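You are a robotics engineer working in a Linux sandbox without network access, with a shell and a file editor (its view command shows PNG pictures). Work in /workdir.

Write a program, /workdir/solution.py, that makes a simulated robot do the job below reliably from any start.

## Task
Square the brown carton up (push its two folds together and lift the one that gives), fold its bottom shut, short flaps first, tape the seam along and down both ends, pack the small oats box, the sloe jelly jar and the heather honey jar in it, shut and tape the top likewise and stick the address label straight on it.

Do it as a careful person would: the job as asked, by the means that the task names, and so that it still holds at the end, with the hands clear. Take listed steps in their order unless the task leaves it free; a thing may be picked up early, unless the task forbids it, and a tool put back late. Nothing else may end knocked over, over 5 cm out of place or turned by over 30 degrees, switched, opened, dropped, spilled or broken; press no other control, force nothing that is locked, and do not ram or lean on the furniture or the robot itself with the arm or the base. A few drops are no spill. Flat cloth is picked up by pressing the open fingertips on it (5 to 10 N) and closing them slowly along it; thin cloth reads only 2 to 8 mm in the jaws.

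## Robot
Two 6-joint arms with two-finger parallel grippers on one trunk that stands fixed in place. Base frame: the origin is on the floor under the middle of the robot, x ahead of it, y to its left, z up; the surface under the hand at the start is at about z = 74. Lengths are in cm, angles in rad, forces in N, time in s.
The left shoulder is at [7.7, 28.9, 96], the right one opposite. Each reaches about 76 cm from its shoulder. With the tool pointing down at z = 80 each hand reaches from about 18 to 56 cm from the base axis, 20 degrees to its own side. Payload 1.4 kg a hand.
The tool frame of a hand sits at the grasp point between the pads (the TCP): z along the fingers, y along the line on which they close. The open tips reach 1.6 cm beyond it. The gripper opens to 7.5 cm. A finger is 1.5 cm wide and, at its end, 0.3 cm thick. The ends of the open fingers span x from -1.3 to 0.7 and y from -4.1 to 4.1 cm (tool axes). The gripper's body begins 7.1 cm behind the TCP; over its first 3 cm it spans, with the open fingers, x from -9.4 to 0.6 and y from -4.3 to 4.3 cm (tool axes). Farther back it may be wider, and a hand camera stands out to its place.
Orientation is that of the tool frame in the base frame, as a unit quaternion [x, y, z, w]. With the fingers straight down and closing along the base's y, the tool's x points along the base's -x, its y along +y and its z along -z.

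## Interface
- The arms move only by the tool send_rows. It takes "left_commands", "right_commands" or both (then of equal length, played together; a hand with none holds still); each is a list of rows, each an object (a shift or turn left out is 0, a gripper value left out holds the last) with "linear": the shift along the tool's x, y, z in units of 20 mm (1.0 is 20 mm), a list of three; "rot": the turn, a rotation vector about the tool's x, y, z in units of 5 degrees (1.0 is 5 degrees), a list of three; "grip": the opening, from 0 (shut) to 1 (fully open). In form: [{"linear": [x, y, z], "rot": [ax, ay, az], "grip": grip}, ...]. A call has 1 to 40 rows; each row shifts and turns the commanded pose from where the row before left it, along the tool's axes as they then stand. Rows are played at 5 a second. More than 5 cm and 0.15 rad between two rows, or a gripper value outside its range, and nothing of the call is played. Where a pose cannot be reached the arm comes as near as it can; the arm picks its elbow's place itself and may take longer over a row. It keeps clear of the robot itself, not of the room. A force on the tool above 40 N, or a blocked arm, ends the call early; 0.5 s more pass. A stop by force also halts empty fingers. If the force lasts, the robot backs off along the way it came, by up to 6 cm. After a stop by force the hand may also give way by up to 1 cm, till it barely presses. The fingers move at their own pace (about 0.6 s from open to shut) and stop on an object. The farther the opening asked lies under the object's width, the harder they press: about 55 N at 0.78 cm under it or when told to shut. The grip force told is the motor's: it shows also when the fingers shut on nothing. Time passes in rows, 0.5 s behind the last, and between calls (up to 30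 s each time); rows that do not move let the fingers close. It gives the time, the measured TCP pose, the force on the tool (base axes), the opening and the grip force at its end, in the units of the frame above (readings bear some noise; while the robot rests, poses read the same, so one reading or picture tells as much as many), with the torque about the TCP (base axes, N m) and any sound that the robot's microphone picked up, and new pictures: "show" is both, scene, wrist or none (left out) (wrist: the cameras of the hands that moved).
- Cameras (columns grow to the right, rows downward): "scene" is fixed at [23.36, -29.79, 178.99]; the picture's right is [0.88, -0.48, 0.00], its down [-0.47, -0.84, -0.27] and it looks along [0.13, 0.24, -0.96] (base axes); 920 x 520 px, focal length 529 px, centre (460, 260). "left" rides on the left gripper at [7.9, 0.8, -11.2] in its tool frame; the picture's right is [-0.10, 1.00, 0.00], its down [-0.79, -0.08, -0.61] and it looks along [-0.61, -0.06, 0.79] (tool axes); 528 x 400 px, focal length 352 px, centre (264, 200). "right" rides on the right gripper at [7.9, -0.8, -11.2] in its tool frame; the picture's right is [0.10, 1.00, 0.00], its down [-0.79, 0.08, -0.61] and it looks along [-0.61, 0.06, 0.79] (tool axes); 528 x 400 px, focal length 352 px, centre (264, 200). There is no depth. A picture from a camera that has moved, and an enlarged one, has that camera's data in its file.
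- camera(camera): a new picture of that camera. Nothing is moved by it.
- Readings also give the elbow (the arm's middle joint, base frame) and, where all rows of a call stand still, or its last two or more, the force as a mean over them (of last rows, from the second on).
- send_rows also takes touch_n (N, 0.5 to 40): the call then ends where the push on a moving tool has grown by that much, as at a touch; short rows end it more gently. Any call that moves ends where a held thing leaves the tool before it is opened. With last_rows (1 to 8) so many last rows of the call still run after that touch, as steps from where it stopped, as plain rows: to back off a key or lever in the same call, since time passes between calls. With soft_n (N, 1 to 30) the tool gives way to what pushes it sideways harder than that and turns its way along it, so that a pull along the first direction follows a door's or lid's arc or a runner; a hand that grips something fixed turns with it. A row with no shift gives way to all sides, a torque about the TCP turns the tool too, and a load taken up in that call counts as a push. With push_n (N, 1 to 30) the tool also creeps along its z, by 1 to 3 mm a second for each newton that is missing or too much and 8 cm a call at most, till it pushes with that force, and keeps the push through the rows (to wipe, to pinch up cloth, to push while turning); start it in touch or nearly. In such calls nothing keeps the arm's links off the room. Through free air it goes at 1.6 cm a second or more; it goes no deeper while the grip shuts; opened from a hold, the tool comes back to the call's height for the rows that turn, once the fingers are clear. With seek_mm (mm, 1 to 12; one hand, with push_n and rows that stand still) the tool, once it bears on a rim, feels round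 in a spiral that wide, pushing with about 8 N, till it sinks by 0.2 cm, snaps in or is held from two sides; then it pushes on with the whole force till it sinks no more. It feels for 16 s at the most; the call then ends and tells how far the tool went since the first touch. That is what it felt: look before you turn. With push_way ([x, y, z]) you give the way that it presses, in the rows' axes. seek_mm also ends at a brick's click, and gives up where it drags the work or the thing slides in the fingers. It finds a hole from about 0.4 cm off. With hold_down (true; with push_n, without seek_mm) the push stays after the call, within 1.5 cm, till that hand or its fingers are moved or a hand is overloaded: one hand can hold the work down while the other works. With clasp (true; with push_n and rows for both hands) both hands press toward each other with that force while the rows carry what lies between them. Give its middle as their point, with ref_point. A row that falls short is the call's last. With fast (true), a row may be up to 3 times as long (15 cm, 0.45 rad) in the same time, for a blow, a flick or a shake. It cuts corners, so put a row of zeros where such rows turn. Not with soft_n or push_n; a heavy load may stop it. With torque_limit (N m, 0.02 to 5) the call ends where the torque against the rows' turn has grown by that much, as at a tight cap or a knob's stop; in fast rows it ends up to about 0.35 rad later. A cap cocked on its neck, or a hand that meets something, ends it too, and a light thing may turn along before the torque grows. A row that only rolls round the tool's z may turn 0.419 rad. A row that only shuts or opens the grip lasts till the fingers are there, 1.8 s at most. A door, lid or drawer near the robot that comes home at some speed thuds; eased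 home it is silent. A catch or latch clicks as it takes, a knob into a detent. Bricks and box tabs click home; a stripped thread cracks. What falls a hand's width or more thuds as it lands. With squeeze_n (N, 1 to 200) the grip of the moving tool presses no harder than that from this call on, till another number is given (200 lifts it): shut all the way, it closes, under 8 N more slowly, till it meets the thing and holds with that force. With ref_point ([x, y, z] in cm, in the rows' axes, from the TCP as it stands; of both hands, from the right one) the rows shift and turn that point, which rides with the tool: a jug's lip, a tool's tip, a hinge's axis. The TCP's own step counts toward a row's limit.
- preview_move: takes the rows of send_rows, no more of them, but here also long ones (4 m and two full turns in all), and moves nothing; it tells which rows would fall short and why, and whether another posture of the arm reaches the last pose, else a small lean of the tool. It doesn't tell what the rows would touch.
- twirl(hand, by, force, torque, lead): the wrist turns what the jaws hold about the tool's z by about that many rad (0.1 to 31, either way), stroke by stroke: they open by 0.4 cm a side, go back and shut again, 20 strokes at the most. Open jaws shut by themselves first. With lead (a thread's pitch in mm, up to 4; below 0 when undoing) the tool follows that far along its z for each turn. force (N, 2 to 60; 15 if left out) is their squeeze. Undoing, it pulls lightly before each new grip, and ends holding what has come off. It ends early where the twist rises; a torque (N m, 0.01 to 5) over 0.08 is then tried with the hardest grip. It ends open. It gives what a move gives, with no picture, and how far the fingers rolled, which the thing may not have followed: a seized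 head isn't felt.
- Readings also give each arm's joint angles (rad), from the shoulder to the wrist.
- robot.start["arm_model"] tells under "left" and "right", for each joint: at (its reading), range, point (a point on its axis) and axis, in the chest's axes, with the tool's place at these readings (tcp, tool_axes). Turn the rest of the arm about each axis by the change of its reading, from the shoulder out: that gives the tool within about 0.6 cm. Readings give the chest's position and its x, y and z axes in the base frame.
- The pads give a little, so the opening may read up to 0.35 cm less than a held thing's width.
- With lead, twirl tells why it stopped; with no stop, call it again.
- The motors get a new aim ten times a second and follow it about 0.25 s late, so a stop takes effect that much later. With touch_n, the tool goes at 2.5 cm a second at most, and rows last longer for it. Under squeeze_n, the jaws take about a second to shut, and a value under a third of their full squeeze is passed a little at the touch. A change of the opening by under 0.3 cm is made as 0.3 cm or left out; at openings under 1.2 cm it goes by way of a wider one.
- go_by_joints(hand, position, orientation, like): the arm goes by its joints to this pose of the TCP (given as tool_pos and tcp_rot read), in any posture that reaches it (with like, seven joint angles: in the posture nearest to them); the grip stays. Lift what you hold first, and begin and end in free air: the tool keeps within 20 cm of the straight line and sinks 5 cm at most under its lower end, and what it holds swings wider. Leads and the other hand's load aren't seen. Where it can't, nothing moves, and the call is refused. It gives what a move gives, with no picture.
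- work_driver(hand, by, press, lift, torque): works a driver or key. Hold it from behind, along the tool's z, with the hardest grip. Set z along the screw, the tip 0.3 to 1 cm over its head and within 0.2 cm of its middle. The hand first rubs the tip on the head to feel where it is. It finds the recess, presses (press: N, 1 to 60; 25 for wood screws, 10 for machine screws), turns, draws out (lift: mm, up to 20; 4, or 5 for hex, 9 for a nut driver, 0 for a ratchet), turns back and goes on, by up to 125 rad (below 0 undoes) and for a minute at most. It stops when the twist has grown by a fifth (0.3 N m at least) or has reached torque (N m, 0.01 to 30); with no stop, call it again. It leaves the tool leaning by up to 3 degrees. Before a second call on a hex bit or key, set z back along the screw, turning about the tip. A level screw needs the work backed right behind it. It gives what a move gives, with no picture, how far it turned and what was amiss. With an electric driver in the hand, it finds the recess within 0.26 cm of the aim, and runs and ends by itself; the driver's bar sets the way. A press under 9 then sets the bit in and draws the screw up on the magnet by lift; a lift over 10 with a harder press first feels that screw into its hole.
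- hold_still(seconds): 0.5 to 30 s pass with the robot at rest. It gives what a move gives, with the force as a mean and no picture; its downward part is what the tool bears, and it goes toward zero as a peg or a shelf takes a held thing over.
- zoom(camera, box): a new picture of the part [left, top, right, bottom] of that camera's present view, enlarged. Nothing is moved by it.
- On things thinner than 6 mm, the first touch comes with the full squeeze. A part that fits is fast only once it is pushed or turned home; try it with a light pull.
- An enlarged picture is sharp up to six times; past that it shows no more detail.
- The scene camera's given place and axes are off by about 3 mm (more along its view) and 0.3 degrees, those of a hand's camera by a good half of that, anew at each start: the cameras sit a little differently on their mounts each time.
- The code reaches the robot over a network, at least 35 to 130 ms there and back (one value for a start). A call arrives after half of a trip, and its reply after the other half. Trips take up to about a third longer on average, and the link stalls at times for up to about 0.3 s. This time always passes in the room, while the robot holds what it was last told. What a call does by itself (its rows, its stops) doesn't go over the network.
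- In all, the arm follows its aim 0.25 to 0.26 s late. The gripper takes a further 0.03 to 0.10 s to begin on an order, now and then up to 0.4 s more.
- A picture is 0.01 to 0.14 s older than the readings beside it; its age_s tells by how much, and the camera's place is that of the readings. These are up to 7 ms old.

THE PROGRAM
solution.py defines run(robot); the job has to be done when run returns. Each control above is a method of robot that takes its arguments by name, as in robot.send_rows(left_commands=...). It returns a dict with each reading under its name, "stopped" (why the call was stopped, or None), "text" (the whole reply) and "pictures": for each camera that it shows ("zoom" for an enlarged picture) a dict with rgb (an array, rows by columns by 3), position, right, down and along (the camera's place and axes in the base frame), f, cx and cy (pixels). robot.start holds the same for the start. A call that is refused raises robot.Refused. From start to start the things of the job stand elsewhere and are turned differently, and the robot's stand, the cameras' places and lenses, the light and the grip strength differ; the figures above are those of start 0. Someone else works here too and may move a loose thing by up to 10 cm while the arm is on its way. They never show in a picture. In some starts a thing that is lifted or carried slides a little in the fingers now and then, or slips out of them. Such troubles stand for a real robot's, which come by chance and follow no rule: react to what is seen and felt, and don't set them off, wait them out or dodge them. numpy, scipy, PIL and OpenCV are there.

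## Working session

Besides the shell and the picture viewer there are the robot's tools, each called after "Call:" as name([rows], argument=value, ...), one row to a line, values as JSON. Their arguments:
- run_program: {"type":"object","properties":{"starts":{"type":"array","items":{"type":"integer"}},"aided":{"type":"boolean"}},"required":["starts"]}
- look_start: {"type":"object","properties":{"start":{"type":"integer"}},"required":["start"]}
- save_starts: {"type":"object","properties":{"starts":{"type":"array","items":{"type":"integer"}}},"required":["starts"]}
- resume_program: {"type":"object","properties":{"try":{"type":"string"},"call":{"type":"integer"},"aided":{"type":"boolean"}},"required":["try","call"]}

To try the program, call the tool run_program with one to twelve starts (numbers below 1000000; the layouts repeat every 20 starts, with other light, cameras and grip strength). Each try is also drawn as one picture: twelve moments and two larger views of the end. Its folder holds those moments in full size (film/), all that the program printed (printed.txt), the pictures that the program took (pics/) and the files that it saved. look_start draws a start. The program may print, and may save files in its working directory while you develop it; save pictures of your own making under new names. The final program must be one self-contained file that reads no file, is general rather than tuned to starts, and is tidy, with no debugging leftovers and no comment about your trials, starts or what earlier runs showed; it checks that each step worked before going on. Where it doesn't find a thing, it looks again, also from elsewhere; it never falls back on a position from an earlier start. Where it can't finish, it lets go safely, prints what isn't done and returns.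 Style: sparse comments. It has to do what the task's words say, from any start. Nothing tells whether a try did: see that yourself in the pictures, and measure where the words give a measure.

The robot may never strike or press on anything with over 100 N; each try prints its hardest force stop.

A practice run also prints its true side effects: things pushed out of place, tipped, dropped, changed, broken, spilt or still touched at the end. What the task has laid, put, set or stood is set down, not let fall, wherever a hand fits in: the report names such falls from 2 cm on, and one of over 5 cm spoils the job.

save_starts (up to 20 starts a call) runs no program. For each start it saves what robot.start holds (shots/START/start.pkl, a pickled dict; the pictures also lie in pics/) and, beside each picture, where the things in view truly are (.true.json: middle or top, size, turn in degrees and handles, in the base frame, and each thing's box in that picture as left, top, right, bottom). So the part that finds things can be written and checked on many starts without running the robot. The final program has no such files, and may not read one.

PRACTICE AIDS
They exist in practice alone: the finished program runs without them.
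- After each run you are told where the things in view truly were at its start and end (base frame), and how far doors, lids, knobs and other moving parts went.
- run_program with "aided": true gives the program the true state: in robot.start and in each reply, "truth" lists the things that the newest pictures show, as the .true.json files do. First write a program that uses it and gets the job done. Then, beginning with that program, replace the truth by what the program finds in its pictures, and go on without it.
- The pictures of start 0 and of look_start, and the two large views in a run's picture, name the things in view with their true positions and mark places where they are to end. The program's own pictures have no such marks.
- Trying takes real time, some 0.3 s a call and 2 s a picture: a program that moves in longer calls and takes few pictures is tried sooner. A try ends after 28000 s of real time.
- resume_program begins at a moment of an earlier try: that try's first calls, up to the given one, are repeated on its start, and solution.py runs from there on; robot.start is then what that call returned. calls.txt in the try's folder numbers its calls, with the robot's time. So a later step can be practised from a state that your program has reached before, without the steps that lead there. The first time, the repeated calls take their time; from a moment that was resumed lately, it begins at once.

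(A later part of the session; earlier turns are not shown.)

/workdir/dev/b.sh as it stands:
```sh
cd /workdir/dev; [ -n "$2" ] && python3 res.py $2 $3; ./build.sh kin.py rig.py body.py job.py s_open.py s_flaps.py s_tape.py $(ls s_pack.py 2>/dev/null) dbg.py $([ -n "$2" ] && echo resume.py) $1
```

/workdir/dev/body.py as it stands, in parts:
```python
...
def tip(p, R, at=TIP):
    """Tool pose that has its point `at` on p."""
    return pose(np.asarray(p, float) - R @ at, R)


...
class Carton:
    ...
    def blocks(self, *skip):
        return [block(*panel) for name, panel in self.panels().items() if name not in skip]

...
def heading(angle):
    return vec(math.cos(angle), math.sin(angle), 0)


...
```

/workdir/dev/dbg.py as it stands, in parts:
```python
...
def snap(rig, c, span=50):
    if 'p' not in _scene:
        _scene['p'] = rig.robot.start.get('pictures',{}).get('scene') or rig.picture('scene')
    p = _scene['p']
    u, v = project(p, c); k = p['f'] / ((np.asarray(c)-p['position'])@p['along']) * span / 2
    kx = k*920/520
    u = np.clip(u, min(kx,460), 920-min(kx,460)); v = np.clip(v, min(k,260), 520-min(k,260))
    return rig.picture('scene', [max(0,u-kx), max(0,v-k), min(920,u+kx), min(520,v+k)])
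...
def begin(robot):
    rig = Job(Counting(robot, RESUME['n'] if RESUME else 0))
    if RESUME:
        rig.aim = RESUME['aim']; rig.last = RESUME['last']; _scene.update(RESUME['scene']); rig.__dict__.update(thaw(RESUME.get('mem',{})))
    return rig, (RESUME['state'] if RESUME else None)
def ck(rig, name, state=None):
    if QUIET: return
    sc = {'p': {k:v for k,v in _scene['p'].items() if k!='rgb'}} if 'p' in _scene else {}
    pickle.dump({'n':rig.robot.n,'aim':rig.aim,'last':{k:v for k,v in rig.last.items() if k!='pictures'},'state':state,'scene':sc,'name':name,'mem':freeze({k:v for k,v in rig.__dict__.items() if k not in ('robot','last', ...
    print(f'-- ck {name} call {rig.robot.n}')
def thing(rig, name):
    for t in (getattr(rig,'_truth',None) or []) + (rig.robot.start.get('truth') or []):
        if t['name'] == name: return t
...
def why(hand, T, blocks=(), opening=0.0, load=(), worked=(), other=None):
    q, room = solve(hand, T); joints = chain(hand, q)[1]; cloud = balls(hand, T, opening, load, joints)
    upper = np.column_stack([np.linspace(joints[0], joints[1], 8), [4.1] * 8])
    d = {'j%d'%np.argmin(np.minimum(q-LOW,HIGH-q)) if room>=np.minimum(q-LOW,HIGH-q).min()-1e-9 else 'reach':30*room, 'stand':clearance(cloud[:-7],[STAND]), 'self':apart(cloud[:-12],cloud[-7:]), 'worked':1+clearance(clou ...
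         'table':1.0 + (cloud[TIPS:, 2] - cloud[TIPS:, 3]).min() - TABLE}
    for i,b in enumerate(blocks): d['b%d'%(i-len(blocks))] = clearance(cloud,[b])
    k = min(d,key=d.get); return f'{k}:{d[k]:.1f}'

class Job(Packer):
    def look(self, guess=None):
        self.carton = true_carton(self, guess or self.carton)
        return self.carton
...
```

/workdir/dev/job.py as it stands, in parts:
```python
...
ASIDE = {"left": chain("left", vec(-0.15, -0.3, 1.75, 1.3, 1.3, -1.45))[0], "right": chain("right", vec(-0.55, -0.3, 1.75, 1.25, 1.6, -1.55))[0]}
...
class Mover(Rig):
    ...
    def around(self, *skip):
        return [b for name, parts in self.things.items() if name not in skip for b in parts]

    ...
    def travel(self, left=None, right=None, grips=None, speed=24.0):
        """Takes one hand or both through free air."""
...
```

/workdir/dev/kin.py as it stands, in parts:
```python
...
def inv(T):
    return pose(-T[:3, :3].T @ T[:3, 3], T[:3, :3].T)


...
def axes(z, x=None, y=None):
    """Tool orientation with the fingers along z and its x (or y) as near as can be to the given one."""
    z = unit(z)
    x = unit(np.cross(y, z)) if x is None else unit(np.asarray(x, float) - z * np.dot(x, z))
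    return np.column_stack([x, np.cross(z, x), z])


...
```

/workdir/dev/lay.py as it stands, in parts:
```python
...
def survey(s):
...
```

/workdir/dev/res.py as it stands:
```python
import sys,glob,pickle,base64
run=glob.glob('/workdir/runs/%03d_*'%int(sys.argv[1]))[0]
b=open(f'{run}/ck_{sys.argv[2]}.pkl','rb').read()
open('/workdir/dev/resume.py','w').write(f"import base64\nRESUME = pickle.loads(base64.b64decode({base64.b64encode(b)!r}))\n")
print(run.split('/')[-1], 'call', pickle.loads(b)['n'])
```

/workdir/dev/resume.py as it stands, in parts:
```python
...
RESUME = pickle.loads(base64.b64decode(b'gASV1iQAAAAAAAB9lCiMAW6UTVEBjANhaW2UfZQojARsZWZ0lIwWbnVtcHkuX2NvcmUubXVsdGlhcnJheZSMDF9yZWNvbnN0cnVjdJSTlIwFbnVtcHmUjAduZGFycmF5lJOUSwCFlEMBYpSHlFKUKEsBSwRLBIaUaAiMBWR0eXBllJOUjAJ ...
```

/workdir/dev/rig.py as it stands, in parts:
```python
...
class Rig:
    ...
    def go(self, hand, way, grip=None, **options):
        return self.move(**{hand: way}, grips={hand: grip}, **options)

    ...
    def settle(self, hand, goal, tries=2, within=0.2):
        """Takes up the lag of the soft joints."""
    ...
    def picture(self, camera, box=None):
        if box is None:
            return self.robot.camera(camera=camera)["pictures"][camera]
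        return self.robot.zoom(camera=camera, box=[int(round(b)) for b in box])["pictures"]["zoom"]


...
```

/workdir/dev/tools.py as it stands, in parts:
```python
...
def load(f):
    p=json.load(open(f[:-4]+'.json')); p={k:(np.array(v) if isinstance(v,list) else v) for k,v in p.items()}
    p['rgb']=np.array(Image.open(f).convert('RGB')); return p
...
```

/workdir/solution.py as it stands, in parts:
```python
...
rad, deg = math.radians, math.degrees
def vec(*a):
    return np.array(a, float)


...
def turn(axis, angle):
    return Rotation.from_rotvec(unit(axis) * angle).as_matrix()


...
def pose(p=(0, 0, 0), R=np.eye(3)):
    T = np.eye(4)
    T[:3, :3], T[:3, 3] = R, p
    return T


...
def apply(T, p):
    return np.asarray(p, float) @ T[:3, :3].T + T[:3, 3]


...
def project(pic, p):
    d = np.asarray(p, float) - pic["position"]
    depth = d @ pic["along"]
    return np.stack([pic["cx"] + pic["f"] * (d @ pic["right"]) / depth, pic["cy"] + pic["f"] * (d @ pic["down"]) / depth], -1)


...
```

```bash
cd /workdir/dev; cat s_open.py s_flaps.py s_pack.py
```

```text
# ---------------------------------------------------------------- squaring the carton up

def pick(hand, variants, blocks, enough=2.0, **how):
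    """Of (cost, poses, ...) variants, the one with the best of room and cost, after its room."""
    best = -99.0, -99.0, variants[0]
    for variant in sorted(variants, key=lambda v: v[0]):
        room = enough
        for T in variant[1]:
            if room - variant[0] <= best[0]:
                break
            room = min(room, margin(hand, T, blocks, **how))
        if room - variant[0] > best[0]:
            best = room - variant[0], room, variant
    return best[1:]


def folds(flat):
    e, n = level(flat.a)
    front = flat.wall("front")[0] * [1, 1, 0] + TABLE * Z
    return front - LONG * e, front + (LONG + 2 * SHORT) * e, e, n


def swung(P, e, angle):
    """The right hand's pose once the fold that it pushes at P has swung up to this angle."""
    rise = lambda a: (2 * SHORT - min(1.5, (a - 2) / 40)) * (e * math.cos(rad(a)) + Z * math.sin(rad(a)))
    return tip(apply(P, TIP) + rise(angle) - rise(2), turn(np.cross(Z, e), rad(min(angle / 4, 12))) @ P[:3, :3])


def opening_hands(flat, blocks):
    A, C, e, n = folds(flat)
    lefts, rights = [], []
    for k, s in itertools.product((0, 0.35, -0.35), (-1, 1)):
        for lean in (0.8, 0.55):
            R = axes(-Z + lean * e + k * n, x=s * n)
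            at = [tip(A - d * e + 0.3 * Z, R) for d in (1.3, 3.5)]
            lefts.append((abs(k) + 0.8 - lean, at + [backed(at[0], 0, 6), tip(A + 7 * e + 4.5 * Z, turn(n, -0.2) @ R)]))
        for lean in (0.5, 0.4):
            P = tip(C + 2.5 * e + 0.3 * Z, axes(-Z - lean * e + 0.7 * k * n, x=s * n))
            rights.append((abs(k) + 2 * (0.5 - lean), [P, swung(P, e, 55), pose(-4 * e) @ swung(P, e, 108), tip(C - 9 * e + 4 * Z, turn(n, 0.1) @ P[:3, :3])]))
    return pick("left", lefts, blocks), pick("right", rights, blocks)


def raising(carton, goal, foot, tilt, roll, slant):
    """Poses and openings of the right hand as it takes the upper flap and stands the carton up on its far end."""
    a, n = level(carton.a)
    edge = carton.wall("back")[0] + (HINGE["back"] + FLAP) * carton.u + BOARD / 2 * Z + 1 * a
    length, high = HINGE["back"] + FLAP + foot, edge[2] - TABLE
    start = edge + length * n - high * Z
    end = goal.wall("front")[0] * [1, 1, 0] + TABLE * Z + (start - carton.wall("front")[0]) @ a * goal.a
    spin, peak = wrap(azimuth(goal.a) - azimuth(a)), deg(math.atan2(length - 4, high))

    def grasp(s, up, pitch, opening, deep=4.0, off=0.0, lift=0.0):
        a, n = level(turn(Z, s * spin) @ carton.a)
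        up, pitch = rad(up), rad(pitch)
        at = start + s * (end - start) + (high * math.sin(up) - length * math.cos(up)) * n + (length * math.sin(up) + high * math.cos(up) + lift) * Z
        z, over = n * math.cos(pitch) - Z * math.sin(pitch), n * math.sin(pitch) + Z * math.cos(pitch)
        return tip(at + deep * z + (opening / 2 - off) * over, axes(z - math.tan(rad(slant)) * a, y=roll * over))
    openings = [min(OPENING, 4 * math.tan(rad(tilt * k)) + 0.9) for k in (1, 0.75, 0.5, 0.25, 0)]
    reach = [grasp(0, 0, tilt, OPENING, deep, 2.3) for deep in (-2.5, 1)]
    scoop = [grasp(0, tilt * k / 4, tilt, w) for k, w in enumerate(openings)]
    peak = max(peak, tilt + 2)
    lift = [grasp(0.1, peak, peak, 0, lift=1), grasp(1, peak, peak, 0, lift=1), grasp(1, peak + 4, peak + 2, 0, lift=-0.5),
            grasp(1, 76, 70, 0, lift=-0.5), grasp(1, 90, 80, 0, lift=-0.3)]
    return reach, scoop, openings, lift


def raising_hand(carton, goal, foot, blocks):
    variants = []
    for tilt, roll, slant in itertools.product((45, 55), (1, -1), (0, 20, -20)):
        plan = raising(carton, goal, foot, tilt, roll, slant)
        variants.append(((tilt - 45) / 30 + abs(slant) / 60, plan[0] + plan[1][::4] + plan[3][:2], plan))
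    return pick("right", variants, blocks, opening=6.0)


class Opener(Mover):
    def flat_spot(self, flat, blocks):
        """Where the flat carton leaves the hands room to open it and stand it up."""
        here = folds(flat)[0] + LONG * flat.a
        spots = [(0.0, flat)]
        for x in np.arange(30, 58, 2.5):
            for y in np.arange(-30, 1, 2.5):
                for yaw in np.radians(np.arange(-108, -53, 9)):
                    cost = 0.4 + math.hypot(x - here[0], y - here[1]) / 40 + abs(wrap(yaw - azimuth(flat.a)))
                    spots.append((cost, lying((x, y), yaw, rad(2))))
        best = -99.0, flat
        for cost, spot in sorted(spots, key=lambda s: s[0]):
            room, need = 2.0, best[0] + cost
            if room <= need:
                break
            A, C, e, n = folds(spot)
            sheet = vec(*[(*(A + s * e + t * n + Z), 0.2) for s in np.linspace(0, 37, 9) for t in (-12.6, 0, 12.6)])
            room = min(room, clearance(sheet, blocks) + 0.5, sheet[:, 0].min() - self.edge + 5)
            if room > need:
                room = min(room, *(r for r, _ in opening_hands(spot, blocks)))
            if room > need:
                room = min(room, raising_hand(lying(A + 9 * e, azimuth(e), rad(42)), standing((40, -16), rad(-80), 12.6, rad(55)), 12.6, blocks)[0] + 0.5)
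            if room > need:
                best = room - cost, spot, room
        return best[1:]

    def drag(self, goal):
        (A, _, e, _), (A2, _, e2, _) = folds(self.carton), folds(goal)
        spin = wrap(azimuth(e2) - azimuth(e))

        def at(hand, s, along, lean, up):
            way, n = level(turn(Z, s * spin) @ e)
            middle = A + 18 * e + s * (A2 + 18 * e2 - A - 18 * e)
            return ease(hand, tip(middle + along * way + up * Z, axes(-Z + lean * way + 0.1 * n, x=-n)))
        paths = {}
        for h, along, lean in (("left", -11, 0.35), ("right", 11, -0.1)):
            variants = [(abs(d) / 10, [at(h, s, along + d * SIDE[h], lean, 1) for s in np.linspace(0, 1, 5)]) for d in (0, 3, -3)]
            paths[h] = pick(h, variants, self.around())[1][1]
        self.travel(**{h: backed(p[0], 0, 4) for h, p in paths.items()}, grips={"left": 0, "right": 0})
        self.move(**{h: [backed(p[0], 0, 1), pushing(h, p[0], -6 * Z)] for h, p in paths.items()}, speed=8)
        pull = {h: 2.5 * (p[-1] - p[0])[:3, 3] / max(2, gap(p[0], p[-1])[0]) for h, p in paths.items()}
        self.move(**{h: [pushing(h, T, pull[h] - 6 * Z) for T in p] for h, p in paths.items()}, speed=7)
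        self.move(**{h: [pushing(h, self.at(h), -2 * Z), ease(h, backed(self.at(h), 0, 5))] for h in SIDE}, speed=8)

    def push_open(self):
        """The left fingertips stop one fold; the corner of the right ones pushes into the notch of the other and lifts it."""
        A, C, e, n = folds(self.carton)
        (_, (_, left)), (_, (_, right)) = opening_hands(self.carton, self.around())
        L, R = left[0], right[0]
        self.travel(left=backed(L, 0, 5), right=backed(R, 0, 5), grips={"left": 0, "right": 0})
        self.move(left=[backed(L, 0, 0.8), pushing("left", L, -5 * Z)], right=[backed(R, 0, 0.8), pushing("right", R, -4 * Z)], speed=8)
        L = self.at("left")
        self.go("right", pushing("right", pose(-5 * e) @ self.at("right"), -3 * Z - 2 * e), speed=5)
        self.move(left=pushing("left", L, 6 * e - 6 * Z), right=pushing("right", self.at("right"), -6 * e - 3 * Z), speed=6)
        L, low = self.at("left"), self.at("right")
        span = lambda: np.linalg.norm(apply(self.at("right"), TIP) - apply(self.at("left"), TIP))

        def press(steps, speed):
            line = lambda a: unit(2 * LONG * e + 2 * SHORT * (e * math.cos(rad(a)) + Z * math.sin(rad(a))))
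            self.move(left=[pushing("left", L, F * e - 6 * Z) for a, F in steps], speed=speed,
                      right=[pushing("right", swung(R, e, a), -F * line(a)) for a, F in steps])
        for height in (0.65, 0.9, 0.45):
            self.move(left=pushing("left", L, -6 * Z), right=pose(1.5 * e + height * Z) @ low, speed=6)
            self.settle("right", pose(0.8 * e + height * Z) @ low, tries=3, within=0.1)
            self.move(left=pushing("left", L, 6 * e - 6 * Z), right=pushing("right", pose(-0.8 * e) @ self.aim["right"], -6 * e), speed=6)
            R, flat = self.at("right"), span()
            press([(6, 11), (10, 21), (18, 14), (28, 9), (42, 6)], 7); print('   open', height, apply(R,TIP)-apply(low,TIP), flat-span())
            if span() < flat - 1.2:
                press([(68, 4), (90, 3), (108, 3)], 8)
                break
            press([(20, 8), (3, 5)], 8)
        P = self.at("right"); self.look()
        self.move(left=[backed(L, 1, 1.5), backed(L, 5, 4)], right=[ease("right", pose(d * e + up * Z) @ P) for d, up in ((7, 2.5), (15, 3))], speed=10)

    def stand_up(self, goal):
        room, (_, _, (reach, scoop, openings, lift)) = raising_hand(self.carton, goal, goal.o[2] - TABLE, self.around()); print('stand room', room)
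        self.travel(right=reach[0], grips={"right": OPENING})
        self.go("right", [reach[1], scoop[0]], speed=8)
        path = [blend(A, B, s) for A, B in zip(scoop, scoop[1:]) for s in (0.25, 0.5, 0.75, 1)]
        self.play({"right": path}, {"right": np.interp(np.arange(1, 17) / 4, range(5), openings)})
        self.jaws("right", 0, squeeze_n=25); show(self,'pinch',('right',)); self.look(self.carton.but(self.carton.T@pose(R=turn(X,-0.7))))
        self.go("right", [ease("right", T) for T in lift], speed=8); show(self,'down',('right',)); self.look(goal)


# ---------------------------------------------------------------- folding an end shut

def tool_ways(tilts=(0, 12, 22, 33, 44)):
    for tilt in tilts:
        for lean in np.radians(np.arange(0, 360, 45 if tilt else 360)):
            for roll in np.radians(np.arange(0, 360, 30)):
                yield turn(np.cross(heading(lean), Z), rad(tilt)) @ turn(Z, roll) @ DOWN


WAYS = np.array(list(tool_ways()))
CREASE = {"left": 34, "right": 34, "front": 54, "back": 54}
ACROSS = {"left": "right", "right": "left", "front": "back", "back": "front"}


def touching(p, R, push):
    """Tool pose whose shut fingertips just meet a surface at p, pushing along `push`."""
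    k = R.T @ unit(push)
    return tip(p, R, vec(-0.3 + 0.9 * np.clip(3 * k[0], -1, 1), 0.3 * np.clip(3 * k[1], -1, 1), 1.6))


def leaning(carton, hand, tilt):
    """Fingers down, camera toward the robot, and the hand leant to its own side."""
    return axes(-Z + math.tan(rad(tilt)) * SIDE[hand] * carton.a, x=-carton.b)


def on_flap(carton, name, along, r, angle, off=0.0):
    """A place on the flap's outer face and the way to push there."""
    middle, way, inward, _ = carton.wall(name)
    f = rad(angle)
    push = inward * math.cos(f) - carton.u * math.sin(f)
    return middle + HINGE[name] * carton.u + along * way + r * (carton.u * math.cos(f) + inward * math.sin(f)) - (BOARD + off) * push, push


def flap_step(carton, name, along, angle, r, off=0.0):
    return (*on_flap(carton, name, along, r, angle, off), carton.but(**{name: rad(angle)}), name + " flap")


def wall_step(carton, name, along, off):
    return (*on_flap(carton, name, along, -1.0, 0, off), carton, name)


def pinching(carton, name, along, tilt, roll, deep=3.4):
    middle, way, inward, _ = carton.wall(name)
    p = middle + (HINGE[name] + FLAP - deep) * carton.u + along * way - BOARD / 2 * inward
    return tip(p, axes(-carton.u + math.tan(rad(tilt)) * way, x=roll * way))


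def shearing_hands(now, spot, blocks):
    upright = standing(now.o, azimuth(now.a), 12.6, now.angle)
    states = [upright.but(blend(upright.T, spot.T, s), a) for s, a in ((0, now.angle), (0.5, rad(65)), (1, rad(90)), (1, rad(120)), (1, rad(148)))]
    rooms, holds = [], {}
    for h, name, places in (("left", "front", (-8.8, -7.5, -6)), ("right", "right", (0, -2, 2))):
        variants = []
        for tilt, roll, along in itertools.product((12, 24, 36, 44), (1, -1), places):
            way = [pinching(c, name, along, tilt, roll) for c in states]
            cramped = max(0, 1.0 + 0.1 - margin(h, way[0], upright.blocks(name + " flap", name), 4.5))
            if holds:
                cramped += max(0, 2 - apart(balls("left", holds["left"][-1]), balls(h, way[-1])))
            variants.append((abs(tilt - 24) / 60 + abs(along - places[0]) / 10 + cramped, way))
        room, (cost, holds[h]) = pick(h, variants, blocks)
        rooms.append(room - cost)
    return rooms + [min(apart(balls("left", A), balls("right", B)) for A, B in zip(*holds.values()))], holds


PLOUGH = (22, 5.6, 0, 5), (42, 5.8, 0, 7.5), (58, 5.7, 0.15, 8.5), (75, 5.0, 0.55, 10.5), (91, 4.3, 1, 15)
HOOK = (30, 30, BOARD, 4.6, 0), (52, 50, BOARD, 4.6, 2), (63, 38, 1.9, 4.8, 9), (73, 16, 3.0, 5.0, 11), (83, -3, 3.7, 5.1, 12), (91, -3, 4.5, 5.2, 19)


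def astride(carton, name, along, tilt, roll, angle, lean, opening, r):
    """Tool pose with the outer fingertip on a flap and the inner one beyond its edge."""
    _, way, inward, _ = carton.wall(name)
    up, across = (carton.u * math.cos(rad(a)) + inward * math.sin(rad(a)) for a in (lean, lean + 90))
    return tip(on_flap(carton, name, along, r, angle)[0] + opening / 2 * across, axes(math.tan(rad(tilt)) * way - up, x=roll * way))


def back_hand(carton, blocks, deep):
    variants, flap = [], carton.blocks("back", "right flap")
    for tilt, roll, along, lean in itertools.product((-33, -22, -10, 0, 12), (1, -1), (5.7,) if deep else (3, 5), (0,) if deep else (0, 10, 20)):
        steps = (deg(carton.flaps['back']), lean, BOARD, 4.6), (0, 0, 4.0, -0.2) if deep else (lean, lean, BOARD, 4.6), *(step[:4] for step in HOOK)
        way = [astride(carton, "back", along + 2 * (roll > 0 and not deep), tilt, roll, *step) for step in steps]
        cramped = deep * max(0, -clearance(balls("right", way[1], 4.0)[2 * len(FINGER):], flap))
        variants.append((abs(tilt + 22) / 60 + lean / 25 + along / 20 + 2 * cramped, way[1:], way))
    room,v = pick("right", variants, blocks, opening=3.0); print(v[0], carton.T[:3,:3].T@v[1][0][:3,2], carton.T[:3,:3].T@v[1][0][:3,0], [why('right',T,blocks,3.0) for T in v[2]])
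    return room,v


def front_hand(carton, blocks, other):
    sweep = [block(*carton.but(back=rad(a)).panels()["back flap"]) for a in (25, 45, 65)]
    variants = []
    for along, tilt, (first, last), roll in itertools.product((-3, -5, -7), (33, 42), ((0, 35), (8, 35), (0, 45), (0, 25)), (0, -20)):
        at = lambda s: turn(carton.a, rad(first + s * (last - first))) @ leaning(carton, "left", tilt) @ turn(Z, -s * rad(roll))
        way = [touching(p, at(s), push) for a, r, s, _ in PLOUGH for p, push in [on_flap(carton, "front", along, r, a)]]
        start = touching(on_flap(carton, "front", along, 5.8, deg(carton.flaps["front"]), 3.2)[0], at(0), carton.b)
        cramped = max(0, 0.8 - clearance(balls("left", way[-1]), sweep))
        variants.append((cramped + abs(along) / 15 + tilt / 60 + first / 15 + last / 100, [start] + way))
    room,v = pick("left", variants, blocks, other=other); print(v[0], carton.T[:3,:3].T@(apply(v[1][0],TIP)-carton.o), carton.T[:3,:3].T@v[1][0][:3,2], carton.T[:3,:3].T@v[1][-1][:3,2], [why('left',T,blocks,other=other) for T in v[1]])
    return room,v


def flaring_hand(carton, hand, name, along, most, blocks, other):
    """A fingertip bends the flap outward from within."""
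    _, way, inward, _ = carton.wall(name)
    variants = []
    for tilt, lean, roll in itertools.product((0, 15, -15, 30, -30, 42, -42), (0, 10, -10, 22), (1, -1)):
        R = axes(math.tan(rad(tilt)) * way - math.tan(rad(lean)) * inward - Z, x=roll * way)
        steps = []
        for angle, r, off in ((0, 5.6, 2.5), (most / 3, 5.6, 0), (2 * most / 3, 5.4, 0), (most, 5.2, 0)):
            p, push = on_flap(carton, name, along, r, angle, -BOARD - off)
            steps.append((touching(p, R, -push), -push * (0 if off else (0.45 - angle / 110) * CREASE[name] / r)))
        variants.append((abs(tilt) / 60 + abs(lean) / 40, [T for T, _ in steps] + [backed(steps[0][0], 0, 3)], steps))
    return pick(hand, variants, blocks + carton.blocks(name + " flap", name), other=other)


class Folder(Opener):
    def flare(self):
        """Bends the short flaps outward, to make room for the hand."""
        ways = {h: flaring_hand(self.carton, h, h, -2.5, -55, self.around(), None)[1][2] for h in SIDE}; print('   flare',[self.carton.T[:3,:3].T@w[0][0][:3,2] for w in ways.values()])
        self.travel(**{h: ease(h, backed(way[0][0], 0, 4)) for h, way in ways.items()}, grips={"left": 0, "right": 0})
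        self.move(**{h: [pushing(h, T, force) for T, force in way] for h, way in ways.items()}, speed=8); self.look()
        self.move(**{h: [way[1][0], ease(h, backed(way[0][0], 0, 4))] for h, way in ways.items()}, speed=10)

    def spread(self):
        """Bends the long flaps outward, or the short ones would catch on them. The left hand has the front one."""
        carton, held = self.carton, self.at("left")
        room, (_, _, way) = flaring_hand(carton, "right", "back", 5, -25, self.around(), self.cloud("left")); print('   spread',room,carton.T[:3,:3].T@way[0][0][:3,2])
        hinge = carton.wall("front")[0] + HINGE["front"] * carton.u
        bent = lambda angle: ease("left", pose(hinge, turn(carton.a, rad(angle))) @ pose(-hinge) @ held)
        self.travel(right=ease("right", backed(way[0][0], 0, 4)), grips={"right": 0})
        self.move(right=[pushing("right", T, force) for T, force in way], speed=8,
                  left=[pushing("left", bent(7 * k), -force * [1, 1, 0] - 2 * Z) for k, (_, force) in enumerate(way)]); self.look()
        self.move(right=[way[1][0], ease("right", backed(way[0][0], 0, 4))], left=bent(7), speed=10); self.look()

    def finger_way(self, hand, steps, wanted, other=None):
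        """The hand's best orientation for fingertip steps (place, push, carton, panel pushed)."""
        fixed = self.around()
        raked = lambda c, name: name.endswith("flap") and c.flaps[name[:-5]] < rad(40)
        scenes = [(fixed + c.blocks(name), [] if raked(c, name) else [block(*c.panels()[name])]) for _, _, c, name in steps]
        best = -99.0, None, None
        for price, R in sorted(((3.5 * gap(pose(R=R), pose(R=wanted))[1], R) for R in turn(Z, azimuth(steps[0][2].a)) @ WAYS), key=lambda w: w[0]):
            room = 1.8
            for (p, push, _, _), (blocks, worked) in zip(steps[::-1], scenes[::-1]):
                if room - price <= best[0]:
                    break
                room = min(room, margin(hand, touching(p, R, push), blocks, worked=worked, other=other))
            if room - price > best[0]:
                best = room - price, room, R
        c=steps[0][2]; print('   finger', hand, c.T[:3,:3].T@best[2][:,2], c.T[:3,:3].T@best[2][:,0], *[why(hand, touching(p, best[2], push), b, worked=w, other=other) for (p,push,_,_),(b,w) in zip(steps,scenes)])
        return best[2]

    def shear(self, spot):
        """Both hands work the creases past square, so that the carton stays square."""
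        room, holds = shearing_hands(self.carton, spot, self.around()); print('   shear', room)
        self.travel(**{h: ease(h, backed(way[0], 4.5)) for h, way in holds.items()}, grips={"left": 4.5, "right": 4.5})
        self.move(**{h: way[0] for h, way in holds.items()}, speed=8)
        self.move(**{h: way[0] for h, way in holds.items()}, rest=2, grips={"left": 0, "right": 0}, squeeze_n=25); show(self,'pinch'); self.look()
        up = lambda T: backed(T, 0, 0.8)
        self.move(**{h: [up(T) for T in way] for h, way in holds.items()}, speed=10); show(self,'sheared'); self.look()
        self.move(**{h: [up(way[3]), up(way[2]), way[2]] for h, way in holds.items()}, speed=10); show(self,'square'); self.look(spot)

    def let_go(self, hand, opening=3.0):
        self.jaws(hand, opening)
        self.go(hand, ease(hand, backed(self.aim[hand], 4.5)), speed=10)

    def pinch(self, hand, name, along):
        carton, other = self.carton, self.cloud(OTHER[hand])
        variants = [(abs(tilt - 25 * SIDE[hand]) / 60 + abs(d) / 6, [pinching(carton, name, along + d, tilt, roll)])
                    for tilt in (-44, -33, -22, -10, 10, 22, 33, 44) for roll in (1, -1) for d in (0, -2, 2)]
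        room, (_, (T,)) = pick(hand, variants, self.around() + carton.blocks(name, name + " flap"), opening=4.5, other=other); print('   pinch', round(room,1))
        self.travel(**{hand: ease(hand, backed(T, 4.5))}, grips={hand: 4.5})
        self.go(hand, T, speed=8)
        self.jaws(hand, 0, squeeze_n=25)

    def rake(self, most):
        """Fingertips fold short flaps in to these angles, past level so that they stay down. An idle hand holds the carton.
        They push beside the front flap, or the carton would shear."""
        carton, ways = self.carton, {}
        holder = next((h for h in SIDE if h not in most), None)
        held = holder and self.at(holder)
        for hand, last in most.items():
            inward = carton.wall(hand)[2]
            arc = [(42, 6.4, -5.7), (62, 6.0, -5.5), (80, 5.5, -5.2), (100, 5.1, -5), (min(last, 128), 4.9, -5), (last, 4.9, -5)]
            steps = [flap_step(carton, hand, arc[0][2], 0, 4.8, 3.0)] + [flap_step(carton, hand, along, a, r) for a, r, along in arc]
            R = self.finger_way(hand, steps, leaning(carton, hand, 0 if holder else 8), self.cloud(holder) if holder else None)
            if hand == 'left' and holder: R = axes(carton.T[:3,:3] @ vec(0.14, 0.14, -0.98), x=-carton.b)
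            start, *way = [touching(p, turn(np.cross(Z, inward), rad(max(0, deg(c.flaps[hand]) - 135) / 3)) @ R, push) for p, push, c, _ in steps]
            start = pose(inward) @ start
            while clearance(balls(hand, start)[:-LINKS], [block(*carton.panels()[hand + " flap"])]) < 1.5:
                start = pose(-0.5 * inward) @ start
            ways[hand] = start, [(T, on_flap(carton, hand, 0, r, max(30, a - 12))[1], CREASE[hand] * min(1.25, 0.6 + a / 200) / r)
                                 for T, (a, r, _) in zip(way, arc)]
        self.travel(**{h: ease(h, way[0]) for h, way in ways.items()}, grips=dict.fromkeys(ways, 0))
        more, brace, drift = dict.fromkeys(ways, 0.0), np.zeros(3), np.zeros(3)
        for k in range(6):
            step = {h: way[1][k] for h, way in ways.items()}
            for _ in range(3):
                force = {h: (need + more[h]) * push for h, (_, push, need) in step.items()}
                aims = {h: pushing(h, pose(drift) @ step[h][0], force[h]) for h in step}
                if holder:
                    aims[holder] = pushing(holder, held, brace - sum(force.values()) * [1, 1, 0] - 2 * Z)
                self.move(**aims, speed=10)
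                if holder:
                    drift = carton.a * ((apply(self.at(holder), TIP) - apply(held, TIP)) @ carton.a)
                lag = {h: (apply(T, TIP) + drift - apply(self.at(h), TIP)) @ push for h, (T, push, _) in step.items()}
                if k == 5: print('   lag',lag,end=''); self.look()
                more, brace = {h: np.clip(more[h] + 1.5 * lag[h], 0, 4) for h in step}, 0.6 * brace - drift
                if max(lag.values()) < 0.8:
                    break
        back = {h: [pose(drift) @ T for T, _, _ in way[1][4:0:-1]] for h, way in ways.items()}
        self.move(**{h: way + [backed(way[-1], 0, 4)] for h, way in back.items()}, **{holder: held} if holder else {}, speed=15)

    def fold_long(self):
        """The right hand stands astride the back flap and keeps the short flap under it down;
        the left ploughs the front flap down with its sloped side and keeps it there."""
        carton, fixed = self.carton, self.around()
        deep = carton.flaps["right"] < rad(84)
        room, (_, _, back) = back_hand(carton, fixed, deep); print('   back', room)
        room, (_, front) = front_hand(carton, fixed, np.vstack([balls("right", T, 4 if deep else 3) for T in back[1:]])); print('   front', room)
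        self.travel(left=ease("left", pose(-3 * carton.a - carton.b) @ front[0]), grips={"left": 0})
        self.travel(right=ease("right", backed(back[0], 4.5)), grips={"right": 4.5})
        self.go("right", back[0], speed=8)
        down = -(9 if deep else 2) * Z
        if deep:
            self.go("right", [blend(back[0], back[1], 0.4), pushing("right", back[1], down)], grip=4.0, speed=6)
        else:
            self.go("right", back[1], grip=0, rest=3, squeeze_n=25)
        show(self,'astride',('right',)); self.look()
        self.go("left", ease("left", front[0]), speed=10)
        for T, (a, r, _, force) in zip(front[1:], PLOUGH):
            force = force * on_flap(carton, "front", 0, r, max(45, a - 5))[1]
            self.move(left=pushing("left", T, force), right=pushing("right", back[1], down - force * [1, 1, 0]), speed=8)
            print(a, carton.T[:3,:3].T@(apply(T,TIP)-apply(self.at('left'),TIP)), end=''); self.look()
        if deep:
            self.go("right", back[0], speed=8)
            self.jaws("right", 0, squeeze_n=25)
        for T, (a, lean, opening, r, force) in zip(back[2:], HOOK):
            force = force * on_flap(carton, "back", 0, r, a - 5)[1]
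            self.move(left=pushing("left", front[-1], -15 * Z - 0.3 * force * [1, 1, 0]), right=pushing("right", T, force), grips={"right": opening if opening > 1 else 0}, speed=8)
            print(a, carton.T[:3,:3].T@(apply(T,TIP)-apply(self.at('right'),TIP)), end=''); self.look()

    def hold_shut(self, along, force=19):
        """The left hand's open fingers press both long flaps down."""
        carton = self.carton
        variants = [(abs(tilt - 30) / 40, [astride(carton, "front", along, tilt, -1, 90, 0, 5.0, 5.0)]) for tilt in (20, 30, 40)]
        room, (_, (shut,)) = pick("left", variants, self.around(), opening=5.0, other=self.cloud("right")); print('   hold', room, shut[:3,0])
        self.travel(left=backed(shut, 0, 3), grips={"left": 5.0})
        self.go("left", [backed(shut, 0, 0.5), pushing("left", shut, -force * Z)], speed=8)
        self.held = shut

    def lift_off(self, hand):
        self.go(hand, [pushing(hand, self.at(hand), -3 * Z), ease(hand, backed(self.at(hand), 0, 4))], speed=10)


# ---------------------------------------------------------------- packing

GOODS = {"oats": vec(9, 5, 3.6), "sloe": vec(5.2, 5.2, 6.2), "honey": vec(5.2, 5.2, 6.2)}
BERTHS = {"oats": (2.0, 4.0), "sloe": (5.8, -2.5), "honey": (-0.3, -2.5)}
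FLOOR = -4.5


def holding(name, tilt):
    """The tool's pose in the frame of what it packs."""
    return tip((0, 0, GOODS[name][2] / 2 - 2.3), turn(Y, rad(tilt)) @ DOWN, vec(-0.5, 0, 1.4))


def bulk(name, hold):
    points = vec(*[(x, y, 0, 2.0) for x in (-2.9, 0, 2.9) for y in (-0.8, 0.8)] if name == "oats" else [(0, 0, z, 2.7) for z in (-0.9, 0.9)])
    return np.column_stack([apply(inv(hold), points[:, :3]), points[:, 3]])


def stowing(carton, name, blocks):
    """Poses of the left hand on its way up from where the thing belongs, and its hold on it."""
    (a, b), size, variants = BERTHS[name], GOODS[name], []
    for tilt, more in itertools.product((0, -8, -16, -24, -32), (0, 3, -3)):
        lean, hold = rad(3.6 * b + more), holding(name, tilt)
        berth = carton.T @ pose((a, b, FLOOR + size[1] / 2 * abs(math.sin(lean))), turn(X, lean)) @ pose(size[2] / 2 * Z)
        way = [pose(d * berth[:3, 2]) @ berth @ hold for d in (0, 3, 6)]
        variants.append((abs(tilt) / 60 + abs(more) / 20, way, hold))
    r = pick("left", variants, blocks + carton.blocks(), opening=6.0); print([why('left',T,blocks+carton.blocks(),6.0) for T in r[1][1]], carton.T[:3,:3].T@r[1][1][0][:3,2]); return r


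class Packer(Turner):
    def take(self, name, at, hold):
        turns = (0, 180) if name == "oats" else range(0, 360, 15)
        variants = []
        for k in turns:
            T = at @ pose(R=turn(Z, rad(k))) @ hold
            variants.append((abs(solve("left", T)[0][5]) / 3, [T, backed(T, 0, 5)]))
        room, (_, (T, above)) = pick("left", variants, self.around(name) + self.carton.blocks(), opening=OPENING, other=self.cloud("right")); print('   take', name, room)
        self.travel(left=above, grips={"left": OPENING})
        self.go("left", backed(T, 0, 0.5), speed=8)
        self.settle("left", T)
        self.jaws("left", 0, squeeze_n=15 if name == "oats" else 25); show(self,'gripped',('left',))
        self.load["left"], self.weight["left"] = bulk(name, hold), [(1.5 * Z, 0 * Z)]
        del self.things[name]
        self.go("left", self.bearing("left", above), speed=10)

    def stow(self, name):
        room, (cost, (T, above, _), hold) = stowing(self.carton, name, self.around(name)); print('   stow', name, room, cost)
        self.take(name, self.goods[name], hold)
        held, up = inv(hold)[:3, 3], unit(above[:3, 3] - T[:3, 3])
        way = [ease("left", pose(d * up) @ T, held) for d in (18.5, 14, 10, 6, 3, 0)]
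        self.travel(left=way[0]); self.picture('left')
        self.go("left", [self.bearing("left", W) for W in way[1:-1]], speed=8)
        self.settle("left", way[-2])
        self.go("left", backed(way[-1] @ inv(way[-2]) @ self.aim["left"], 0, -0.7), speed=5); show(self,'down',('left',))
        self.jaws("left", self.width("left") + 1.3)
        self.load["left"], self.weight["left"] = (), ()
        self.go("left", way[-2:0:-1], speed=10)
```

```bash
cd /workdir; ls pics | head -50; python3 - <<'E'
import json
for s in (7,):
    t=json.load(open(f'shots/{s}/pics/000_scene.true.json'))
    for x in (t if isinstance(t,list) else t.get('things',t)):
        if not x['name'].startswith('brown carton'): print(x)
E
cat dev/tools.py dev/mont.py dev/crop.py dev/lay.py dev/mock.py; tail -5 runs/083_start27/calls.txt; ls runs/083_start27
```

```text
m0.png
m12.png
m16.png
m4.png
m8.png
z.jpg
z.png
{'name': 'small oats box', 'centre': [46.3, 27.3, 75.8], 'size': [9.0, 5.0, 3.6], 'yaw': 80.0, 'tilt': 0, 'foot_top_z': [74.0, 77.6], 'box': [330, 273, 339, 282]}
{'name': 'sloe jelly jar', 'centre': [28.2, 15.1, 77.1], 'size': [5.2, 5.2, 6.2], 'yaw': -118.0, 'tilt': 0, 'foot_top_z': [74.0, 80.2], 'box': [385, 291, 408, 315]}
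{'name': 'heather honey jar', 'centre': [23.0, 27.1, 77.1], 'size': [5.2, 5.2, 6.2], 'yaw': 69.0, 'tilt': 0, 'foot_top_z': [74.0, 80.2], 'box': [363, 339, 381, 362]}
{'name': 'address label', 'centre': [45.1, 9.6, 81.5], 'size': [7.6, 11.4, 0.0], 'yaw': -124.0, 'tilt': 0, 'foot_top_z': [81.4, 81.6], 'box': [358, 211, 389, 256]}
{'name': 'label feeder', 'centre': [47.3, 8.1, 77.7], 'size': [12.0, 11.8, 7.5], 'yaw': -124.0, 'tilt': 0, 'foot_top_z': [74.0, 81.5], 'box': [349, 202, 401, 253]}
import json, glob, os, sys
exec(open('/workdir/dev/kin.py').read()+open('/workdir/dev/rig.py').read())
from PIL import Image
np.set_printoptions(precision=2, suppress=True, linewidth=160)
def load(f):
    p=json.load(open(f[:-4]+'.json')); p={k:(np.array(v) if isinstance(v,list) else v) for k,v in p.items()}
    p['rgb']=np.array(Image.open(f).convert('RGB')); return p
def latest():
    return sorted(glob.glob('/workdir/runs/*'),key=lambda s:int(os.path.basename(s).split('_')[0]))[-1]
def ortho(p,T,ur,vr,k=20,grid=2):
    us=np.arange(ur[0],ur[1],1/k); vs=np.arange(vr[1],vr[0],-1/k)
    U,V=np.meshgrid(us,vs)
    uv=project(p,apply(T,np.stack([U,V,0*U],-1))).astype(np.float32)-0.5
    im=cv2.remap(p['rgb'],uv[...,0],uv[...,1],cv2.INTER_CUBIC)
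    if grid:
        o=im.copy()
        for u in np.arange(math.ceil(ur[0]/grid)*grid,ur[1],grid):
            x=int(round((u-ur[0])*k)); cv2.line(o,(x,0),(x,o.shape[0]),(0,255,0),1); cv2.putText(im,f'{u:g}',(x+2,12),0,0.4,(255,255,0));cv2.putText(o,f'{u:g}',(x+2,12),0,0.4,(255,255,0))
        for v in np.arange(math.ceil(vr[0]/grid)*grid,vr[1],grid):
            y=int(round((vr[1]-v)*k)); cv2.line(o,(0,y),(o.shape[1],y),(0,255,0),1); cv2.putText(im,f'{v:g}',(2,y-2),0,0.4,(255,255,0));cv2.putText(o,f'{v:g}',(2,y-2),0,0.4,(255,255,0))
        im=cv2.addWeighted(im,0.7,o,0.3,0)
    return im
def save(im,name='z'):
    Image.fromarray(im).save(f'/workdir/pics/{name}.jpg',quality=90)
import sys, glob, os
from PIL import Image, ImageDraw
# mont.py out cols width files...
out, cols, w = sys.argv[1], int(sys.argv[2]), int(sys.argv[3])
fs = sys.argv[4:]
ims = [Image.open(f).convert('RGB') for f in fs]
h = max(int(i.height * w / i.width) for i in ims if i.width/i.height>1.5) if any(i.width/i.height>1.5 for i in ims) else max(int(i.height * w / i.width) for i in ims)
M = Image.new('RGB', (cols * w, h * ((len(ims) + cols - 1) // cols)))
for k, (i, f) in enumerate(zip(ims, fs)):
    s = min(w / i.width, h / i.height)
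    i = i.resize((int(i.width * s), int(i.height * s)), Image.LANCZOS)
    d = ImageDraw.Draw(i); d.rectangle([0,0,7*len(os.path.basename(f)),12],fill=(0,0,0)); d.text((2, 0), os.path.basename(f)[:-4], fill=(255, 255, 0))
    M.paste(i, ((k % cols) * w, (k // cols) * h))
M.save(f'/workdir/pics/{out}.jpg', quality=88)
print(M.size)
# crop.py x y z span cols idx... : crops of the latest run's scene pictures round a point
exec(open('/workdir/dev/tools.py').read())
R=os.environ.get('RUN') and glob.glob('/workdir/runs/%03d_*'%int(os.environ['RUN']))[0] or latest()
c=np.array(sys.argv[1:4],float); span=float(sys.argv[4]); cols=int(sys.argv[5])
fs=sorted([f for f in glob.glob(R+'/pics/*.png') if f.endswith(('scene.png','zoom.png'))])
idx=[int(i) for i in sys.argv[6:]] or range(len(fs))
ims=[]; W=min(500,1500//cols)
for i in idx:
    p=load(fs[i]); u,v=project(p,c); k=p['f']/((c-p['position'])@p['along'])*span/2
    im=cv2.warpAffine(p['rgb'],np.array([[W/2/k,0,W/2-u*W/2/k],[0,W/2/k,W/2-v*W/2/k]]),(W,W),flags=cv2.INTER_CUBIC)
    cv2.putText(im,f'{i} '+os.path.basename(fs[i])[:-4],(3,14),0,0.5,(255,255,0)); ims.append(im)
while len(ims)%cols: ims.append(0*ims[0])
save(np.vstack([np.hstack(ims[i:i+cols]) for i in range(0,len(ims),cols)])); print(len(fs),[os.path.basename(f)[:3] for f in fs])
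exec(open('/workdir/dev/tools.py').read())
import pickle
def survey(s):
    d=glob.glob(f'/workdir/runs/01[45]_start{s}')[0]
    T={}
    for c in ['scene','left','right']:
        for t in json.load(open(f'/workdir/shots/{s}/pics/000_{c}.true.json'))['things']: T[t['name']]=t
    for l in pickle.load(open(d+'/log.pkl','rb')):
        for t in l['truth']: T[t['name']]=t
    P={c:load(sorted(glob.glob(d+f'/pics/*_{c}.png'))[-1]) for c in ('scene','left','right')}
    return T,P
if __name__=='__main__':
    ims=[]
    for s in range(20):
        T,P=survey(s)
        F=pose((0,0,74),np.column_stack([-Y,X,Z]))
        im=ortho(P['scene'],F,(-45,85),(0,90),k=3.4,grid=10)
        cv2.putText(im,str(s),(5,40),0,1,(255,0,0),2)
        ims.append(im)
        g=T.get('red tape gun'); l=T.get('carton leaflet')
        print(s,'gun',g and (g['handles'][0][:2],g['yaw']),'leaf',l and (l['centre'][:2],l['yaw']))
    save(np.vstack([np.hstack(ims[i:i+4]) for i in range(0,20,4)]))
"""Kinematic dry run of solution.py: only checks reach and row limits."""
import sys, pickle, json, numpy as np, importlib.util, os
from scipy.spatial.transform import Rotation
spec = importlib.util.spec_from_file_location('sol', '/workdir/solution.py'); sol = importlib.util.module_from_spec(spec); spec.loader.exec_module(sol)
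class Mock:
    class Refused(Exception): pass
    def __init__(s, n, start=None):
        s.start = pickle.load(open(f'/workdir/shots/{n}/start.pkl','rb'))
        T = {}
        for c in ['scene','left','right']:
            for t in json.load(open(f'/workdir/shots/{n}/pics/000_{c}.true.json'))['things']: T[t['name']] = t
        s.start['truth'] = list(T.values())
        if start: s.start.update(start)
        s.T = {h: sol.pose(s.start[h+'_tool_pos'], Rotation.from_quat(s.start[h+'_tcp_rot']).as_matrix()) for h in sol.SIDE}
        if getattr(sol,'RESUME',None): s.T = {h: T.copy() for h,T in sol.RESUME['aim'].items()}
        s.t = 0; s.n = 0; s.w = {h: s.start[h+'_width'] for h in sol.SIDE}
    def reply(s):
        r = dict(s.start); r['time'] = s.t; r['text'] = ''; r['stopped'] = None
        for h in sol.SIDE:
            r[h+'_tool_pos'] = s.T[h][:3,3].tolist(); r[h+'_tcp_rot'] = Rotation.from_matrix(s.T[h][:3,:3]).as_quat().tolist(); r[h+'_width'] = s.w[h]
        r['pictures'] = dict(s.start['pictures']); r['pictures']['zoom'] = r['pictures']['scene']
        return r
    def send_rows(s, left_commands=None, right_commands=None, **o):
        s.n += 1
        for h, rows in (('left', left_commands), ('right', right_commands)):
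            if not rows: continue
            assert len(rows) <= 40
            worst = (9, None)
            for r in rows:
                l, a = np.array(r.get('linear',[0,0,0]))*2, np.array(r.get('rot',[0,0,0]))*np.radians(5)
                assert np.linalg.norm(l) <= 5.001 and np.linalg.norm(a) <= 0.1501, (l, a)
                s.T[h] = s.T[h] @ sol.pose(l, Rotation.from_rotvec(a).as_matrix())
                if 'grip' in r: s.w[h] = r['grip']*7.5
                q, room = sol.solve(h, s.T[h])
                if room < worst[0]: worst = (room, q, s.T[h][:3,3])
            if worst[0] < 0.04: print('MOCK call', s.n, h, 'room %.2f' % worst[0], np.round(worst[1],2), np.round(worst[2],1))
        s.t += len(left_commands or right_commands)/5 + 0.6
        return s.reply()
    def camera(s, **k): s.n += 1; return s.reply()
    zoom = hold_still = camera
if __name__ == '__main__':
    os.chdir('/tmp'); sol.QUIET = True
    start = pickle.load(open(sys.argv[2],'rb')) if len(sys.argv) > 2 else None
    m = Mock(int(sys.argv[1]), start); sol.run(m); print('mock time', round(m.t), 'calls', m.n)
382 680.0 s send_rows
383 680.8 s send_rows
384 682.1 s send_rows
385 683.5 s send_rows
386 683.5 s zoom
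calls.txt
film
film.png
log.pkl
pics
printed.txt
solution.py
```

```bash
cd /workdir/dev; cat > v1.py <<'E'
exec(open('/workdir/dev/lay.py').read().split("if __name__")[0])
best=[]
for s in range(20):
    T,P=survey(s); l=T.get('carton leaflet')
    if not l: continue
    for c,p in P.items():
        F=pose(l['centre'], turn(Z,rad(l['yaw'])))@pose((0,-3.8,0),turn(X,rad(70)))
        q=apply(F,vec((-21,-14,0),(21,-14,0),(21,14,0),(-21,14,0))); uv=project(p,q)
        if ((q-p['position'])@p['along']).min()>0 and uv.min()>0 and uv[:,0].max()<p['rgb'].shape[1] and uv[:,1].max()<p['rgb'].shape[0]:
            best.append((cv2.contourArea(uv.astype(np.float32)),s,c))
print(sorted(best)[-5:])
E
python3 v1.py; grep -l -i leaf /workdir/runs/00[2-9]*/solution.py /workdir/runs/01[0-3]*/solution.py; ls /workdir/runs/002*/pics /workdir/runs/003*/pics
```

```text
[(20833.843641243875, 2, 'left'), (21023.743057211337, 18, 'scene'), (25421.272107959958, 1, 'scene'), (26543.598810453463, 4, 'scene'), (31042.405887665227, 10, 'scene')]
/workdir/runs/002_start8/pics:
000_left.json
000_left.png
000_right.json
000_right.png
000_scene.json
000_scene.png
001_zoom.json
001_zoom.png
002_zoom.json
002_zoom.png
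003_zoom.json
003_zoom.png
004_zoom.json
004_zoom.png
005_zoom.json
005_zoom.png
006_zoom.json
006_zoom.png

/workdir/runs/003_start8/pics:
000_left.json
000_left.png
000_right.json
000_right.png
000_scene.json
000_scene.png
018_zoom.json
018_zoom.png
044_zoom.json
044_zoom.png
047_zoom.json
047_zoom.png
048_right.json
048_right.png
```

```bash
cd /workdir/dev; python3 mont.py z 3 400 ../runs/002_start8/pics/00[1-6]_zoom.png
```

```text
(1200, 452)
```

View /workdir/pics/z.jpg

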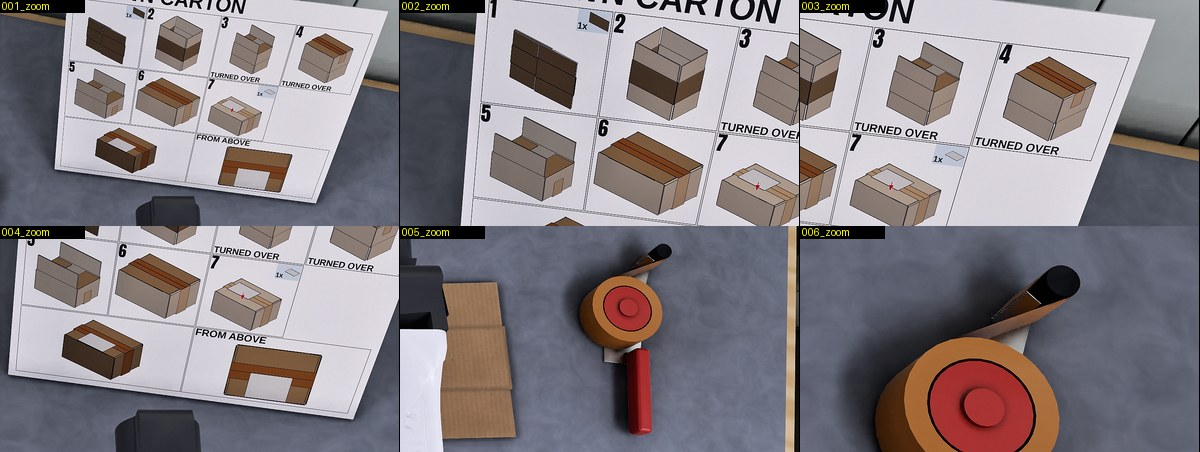

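```bash
cd /workdir/dev; cat > e29.py <<'E'
def lab(rig,tag):
    rig.picture('scene'); t=thing(rig,'address label'); f=thing(rig,'label feeder'); c=rig.carton
    print('  ',tag,'label',t['centre'],t['size'],t['yaw'],t['tilt'],t['foot_top_z'],'in carton',np.round(apply(inv(c.T),t['centre']),1),'feeder',f['centre'],f['yaw'])
def nip(p,way,tilt,deep=0.0):
    z=way*math.cos(rad(tilt))-Z*math.sin(rad(tilt))
    return tip(p+deep*z,axes(z,x=np.cross(way,Z)))
def run(robot):
    rig, st = begin(robot); at=RESUME['name']; c=rig.look()
    t=thing(rig,'address label'); way=heading(rad(t['yaw']+90)); end=vec(*t['centre'])-5.7*way
    rig.things.pop('address label',None)
    if at=='put':
        T=nip(end+1.6*way,way,30)
        print(why('left',T,rig.around('feeder')+c.blocks(),4.0))
        rig.travel(left=pose(-5*way+6*Z+2*np.cross(way,Z))@T,right=ASIDE['right'],grips={'left':5.0,'right':0}); rig.picture('left')
        rig.go('left',pose(-4*way+1*Z)@T,speed=8); rig.settle('left',pose(-4*way+1*Z)@T); rig.picture('left'); ck(rig,'near',T); 
        rig.go('left',pose(-1*way)@T,speed=5); rig.settle('left',pose(-1*way)@T); rig.picture('left'); snap(rig,end,24); lab(rig,'before')
E
./b.sh e29.py 80 put
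```

```text
080_start27 call 374
built
```

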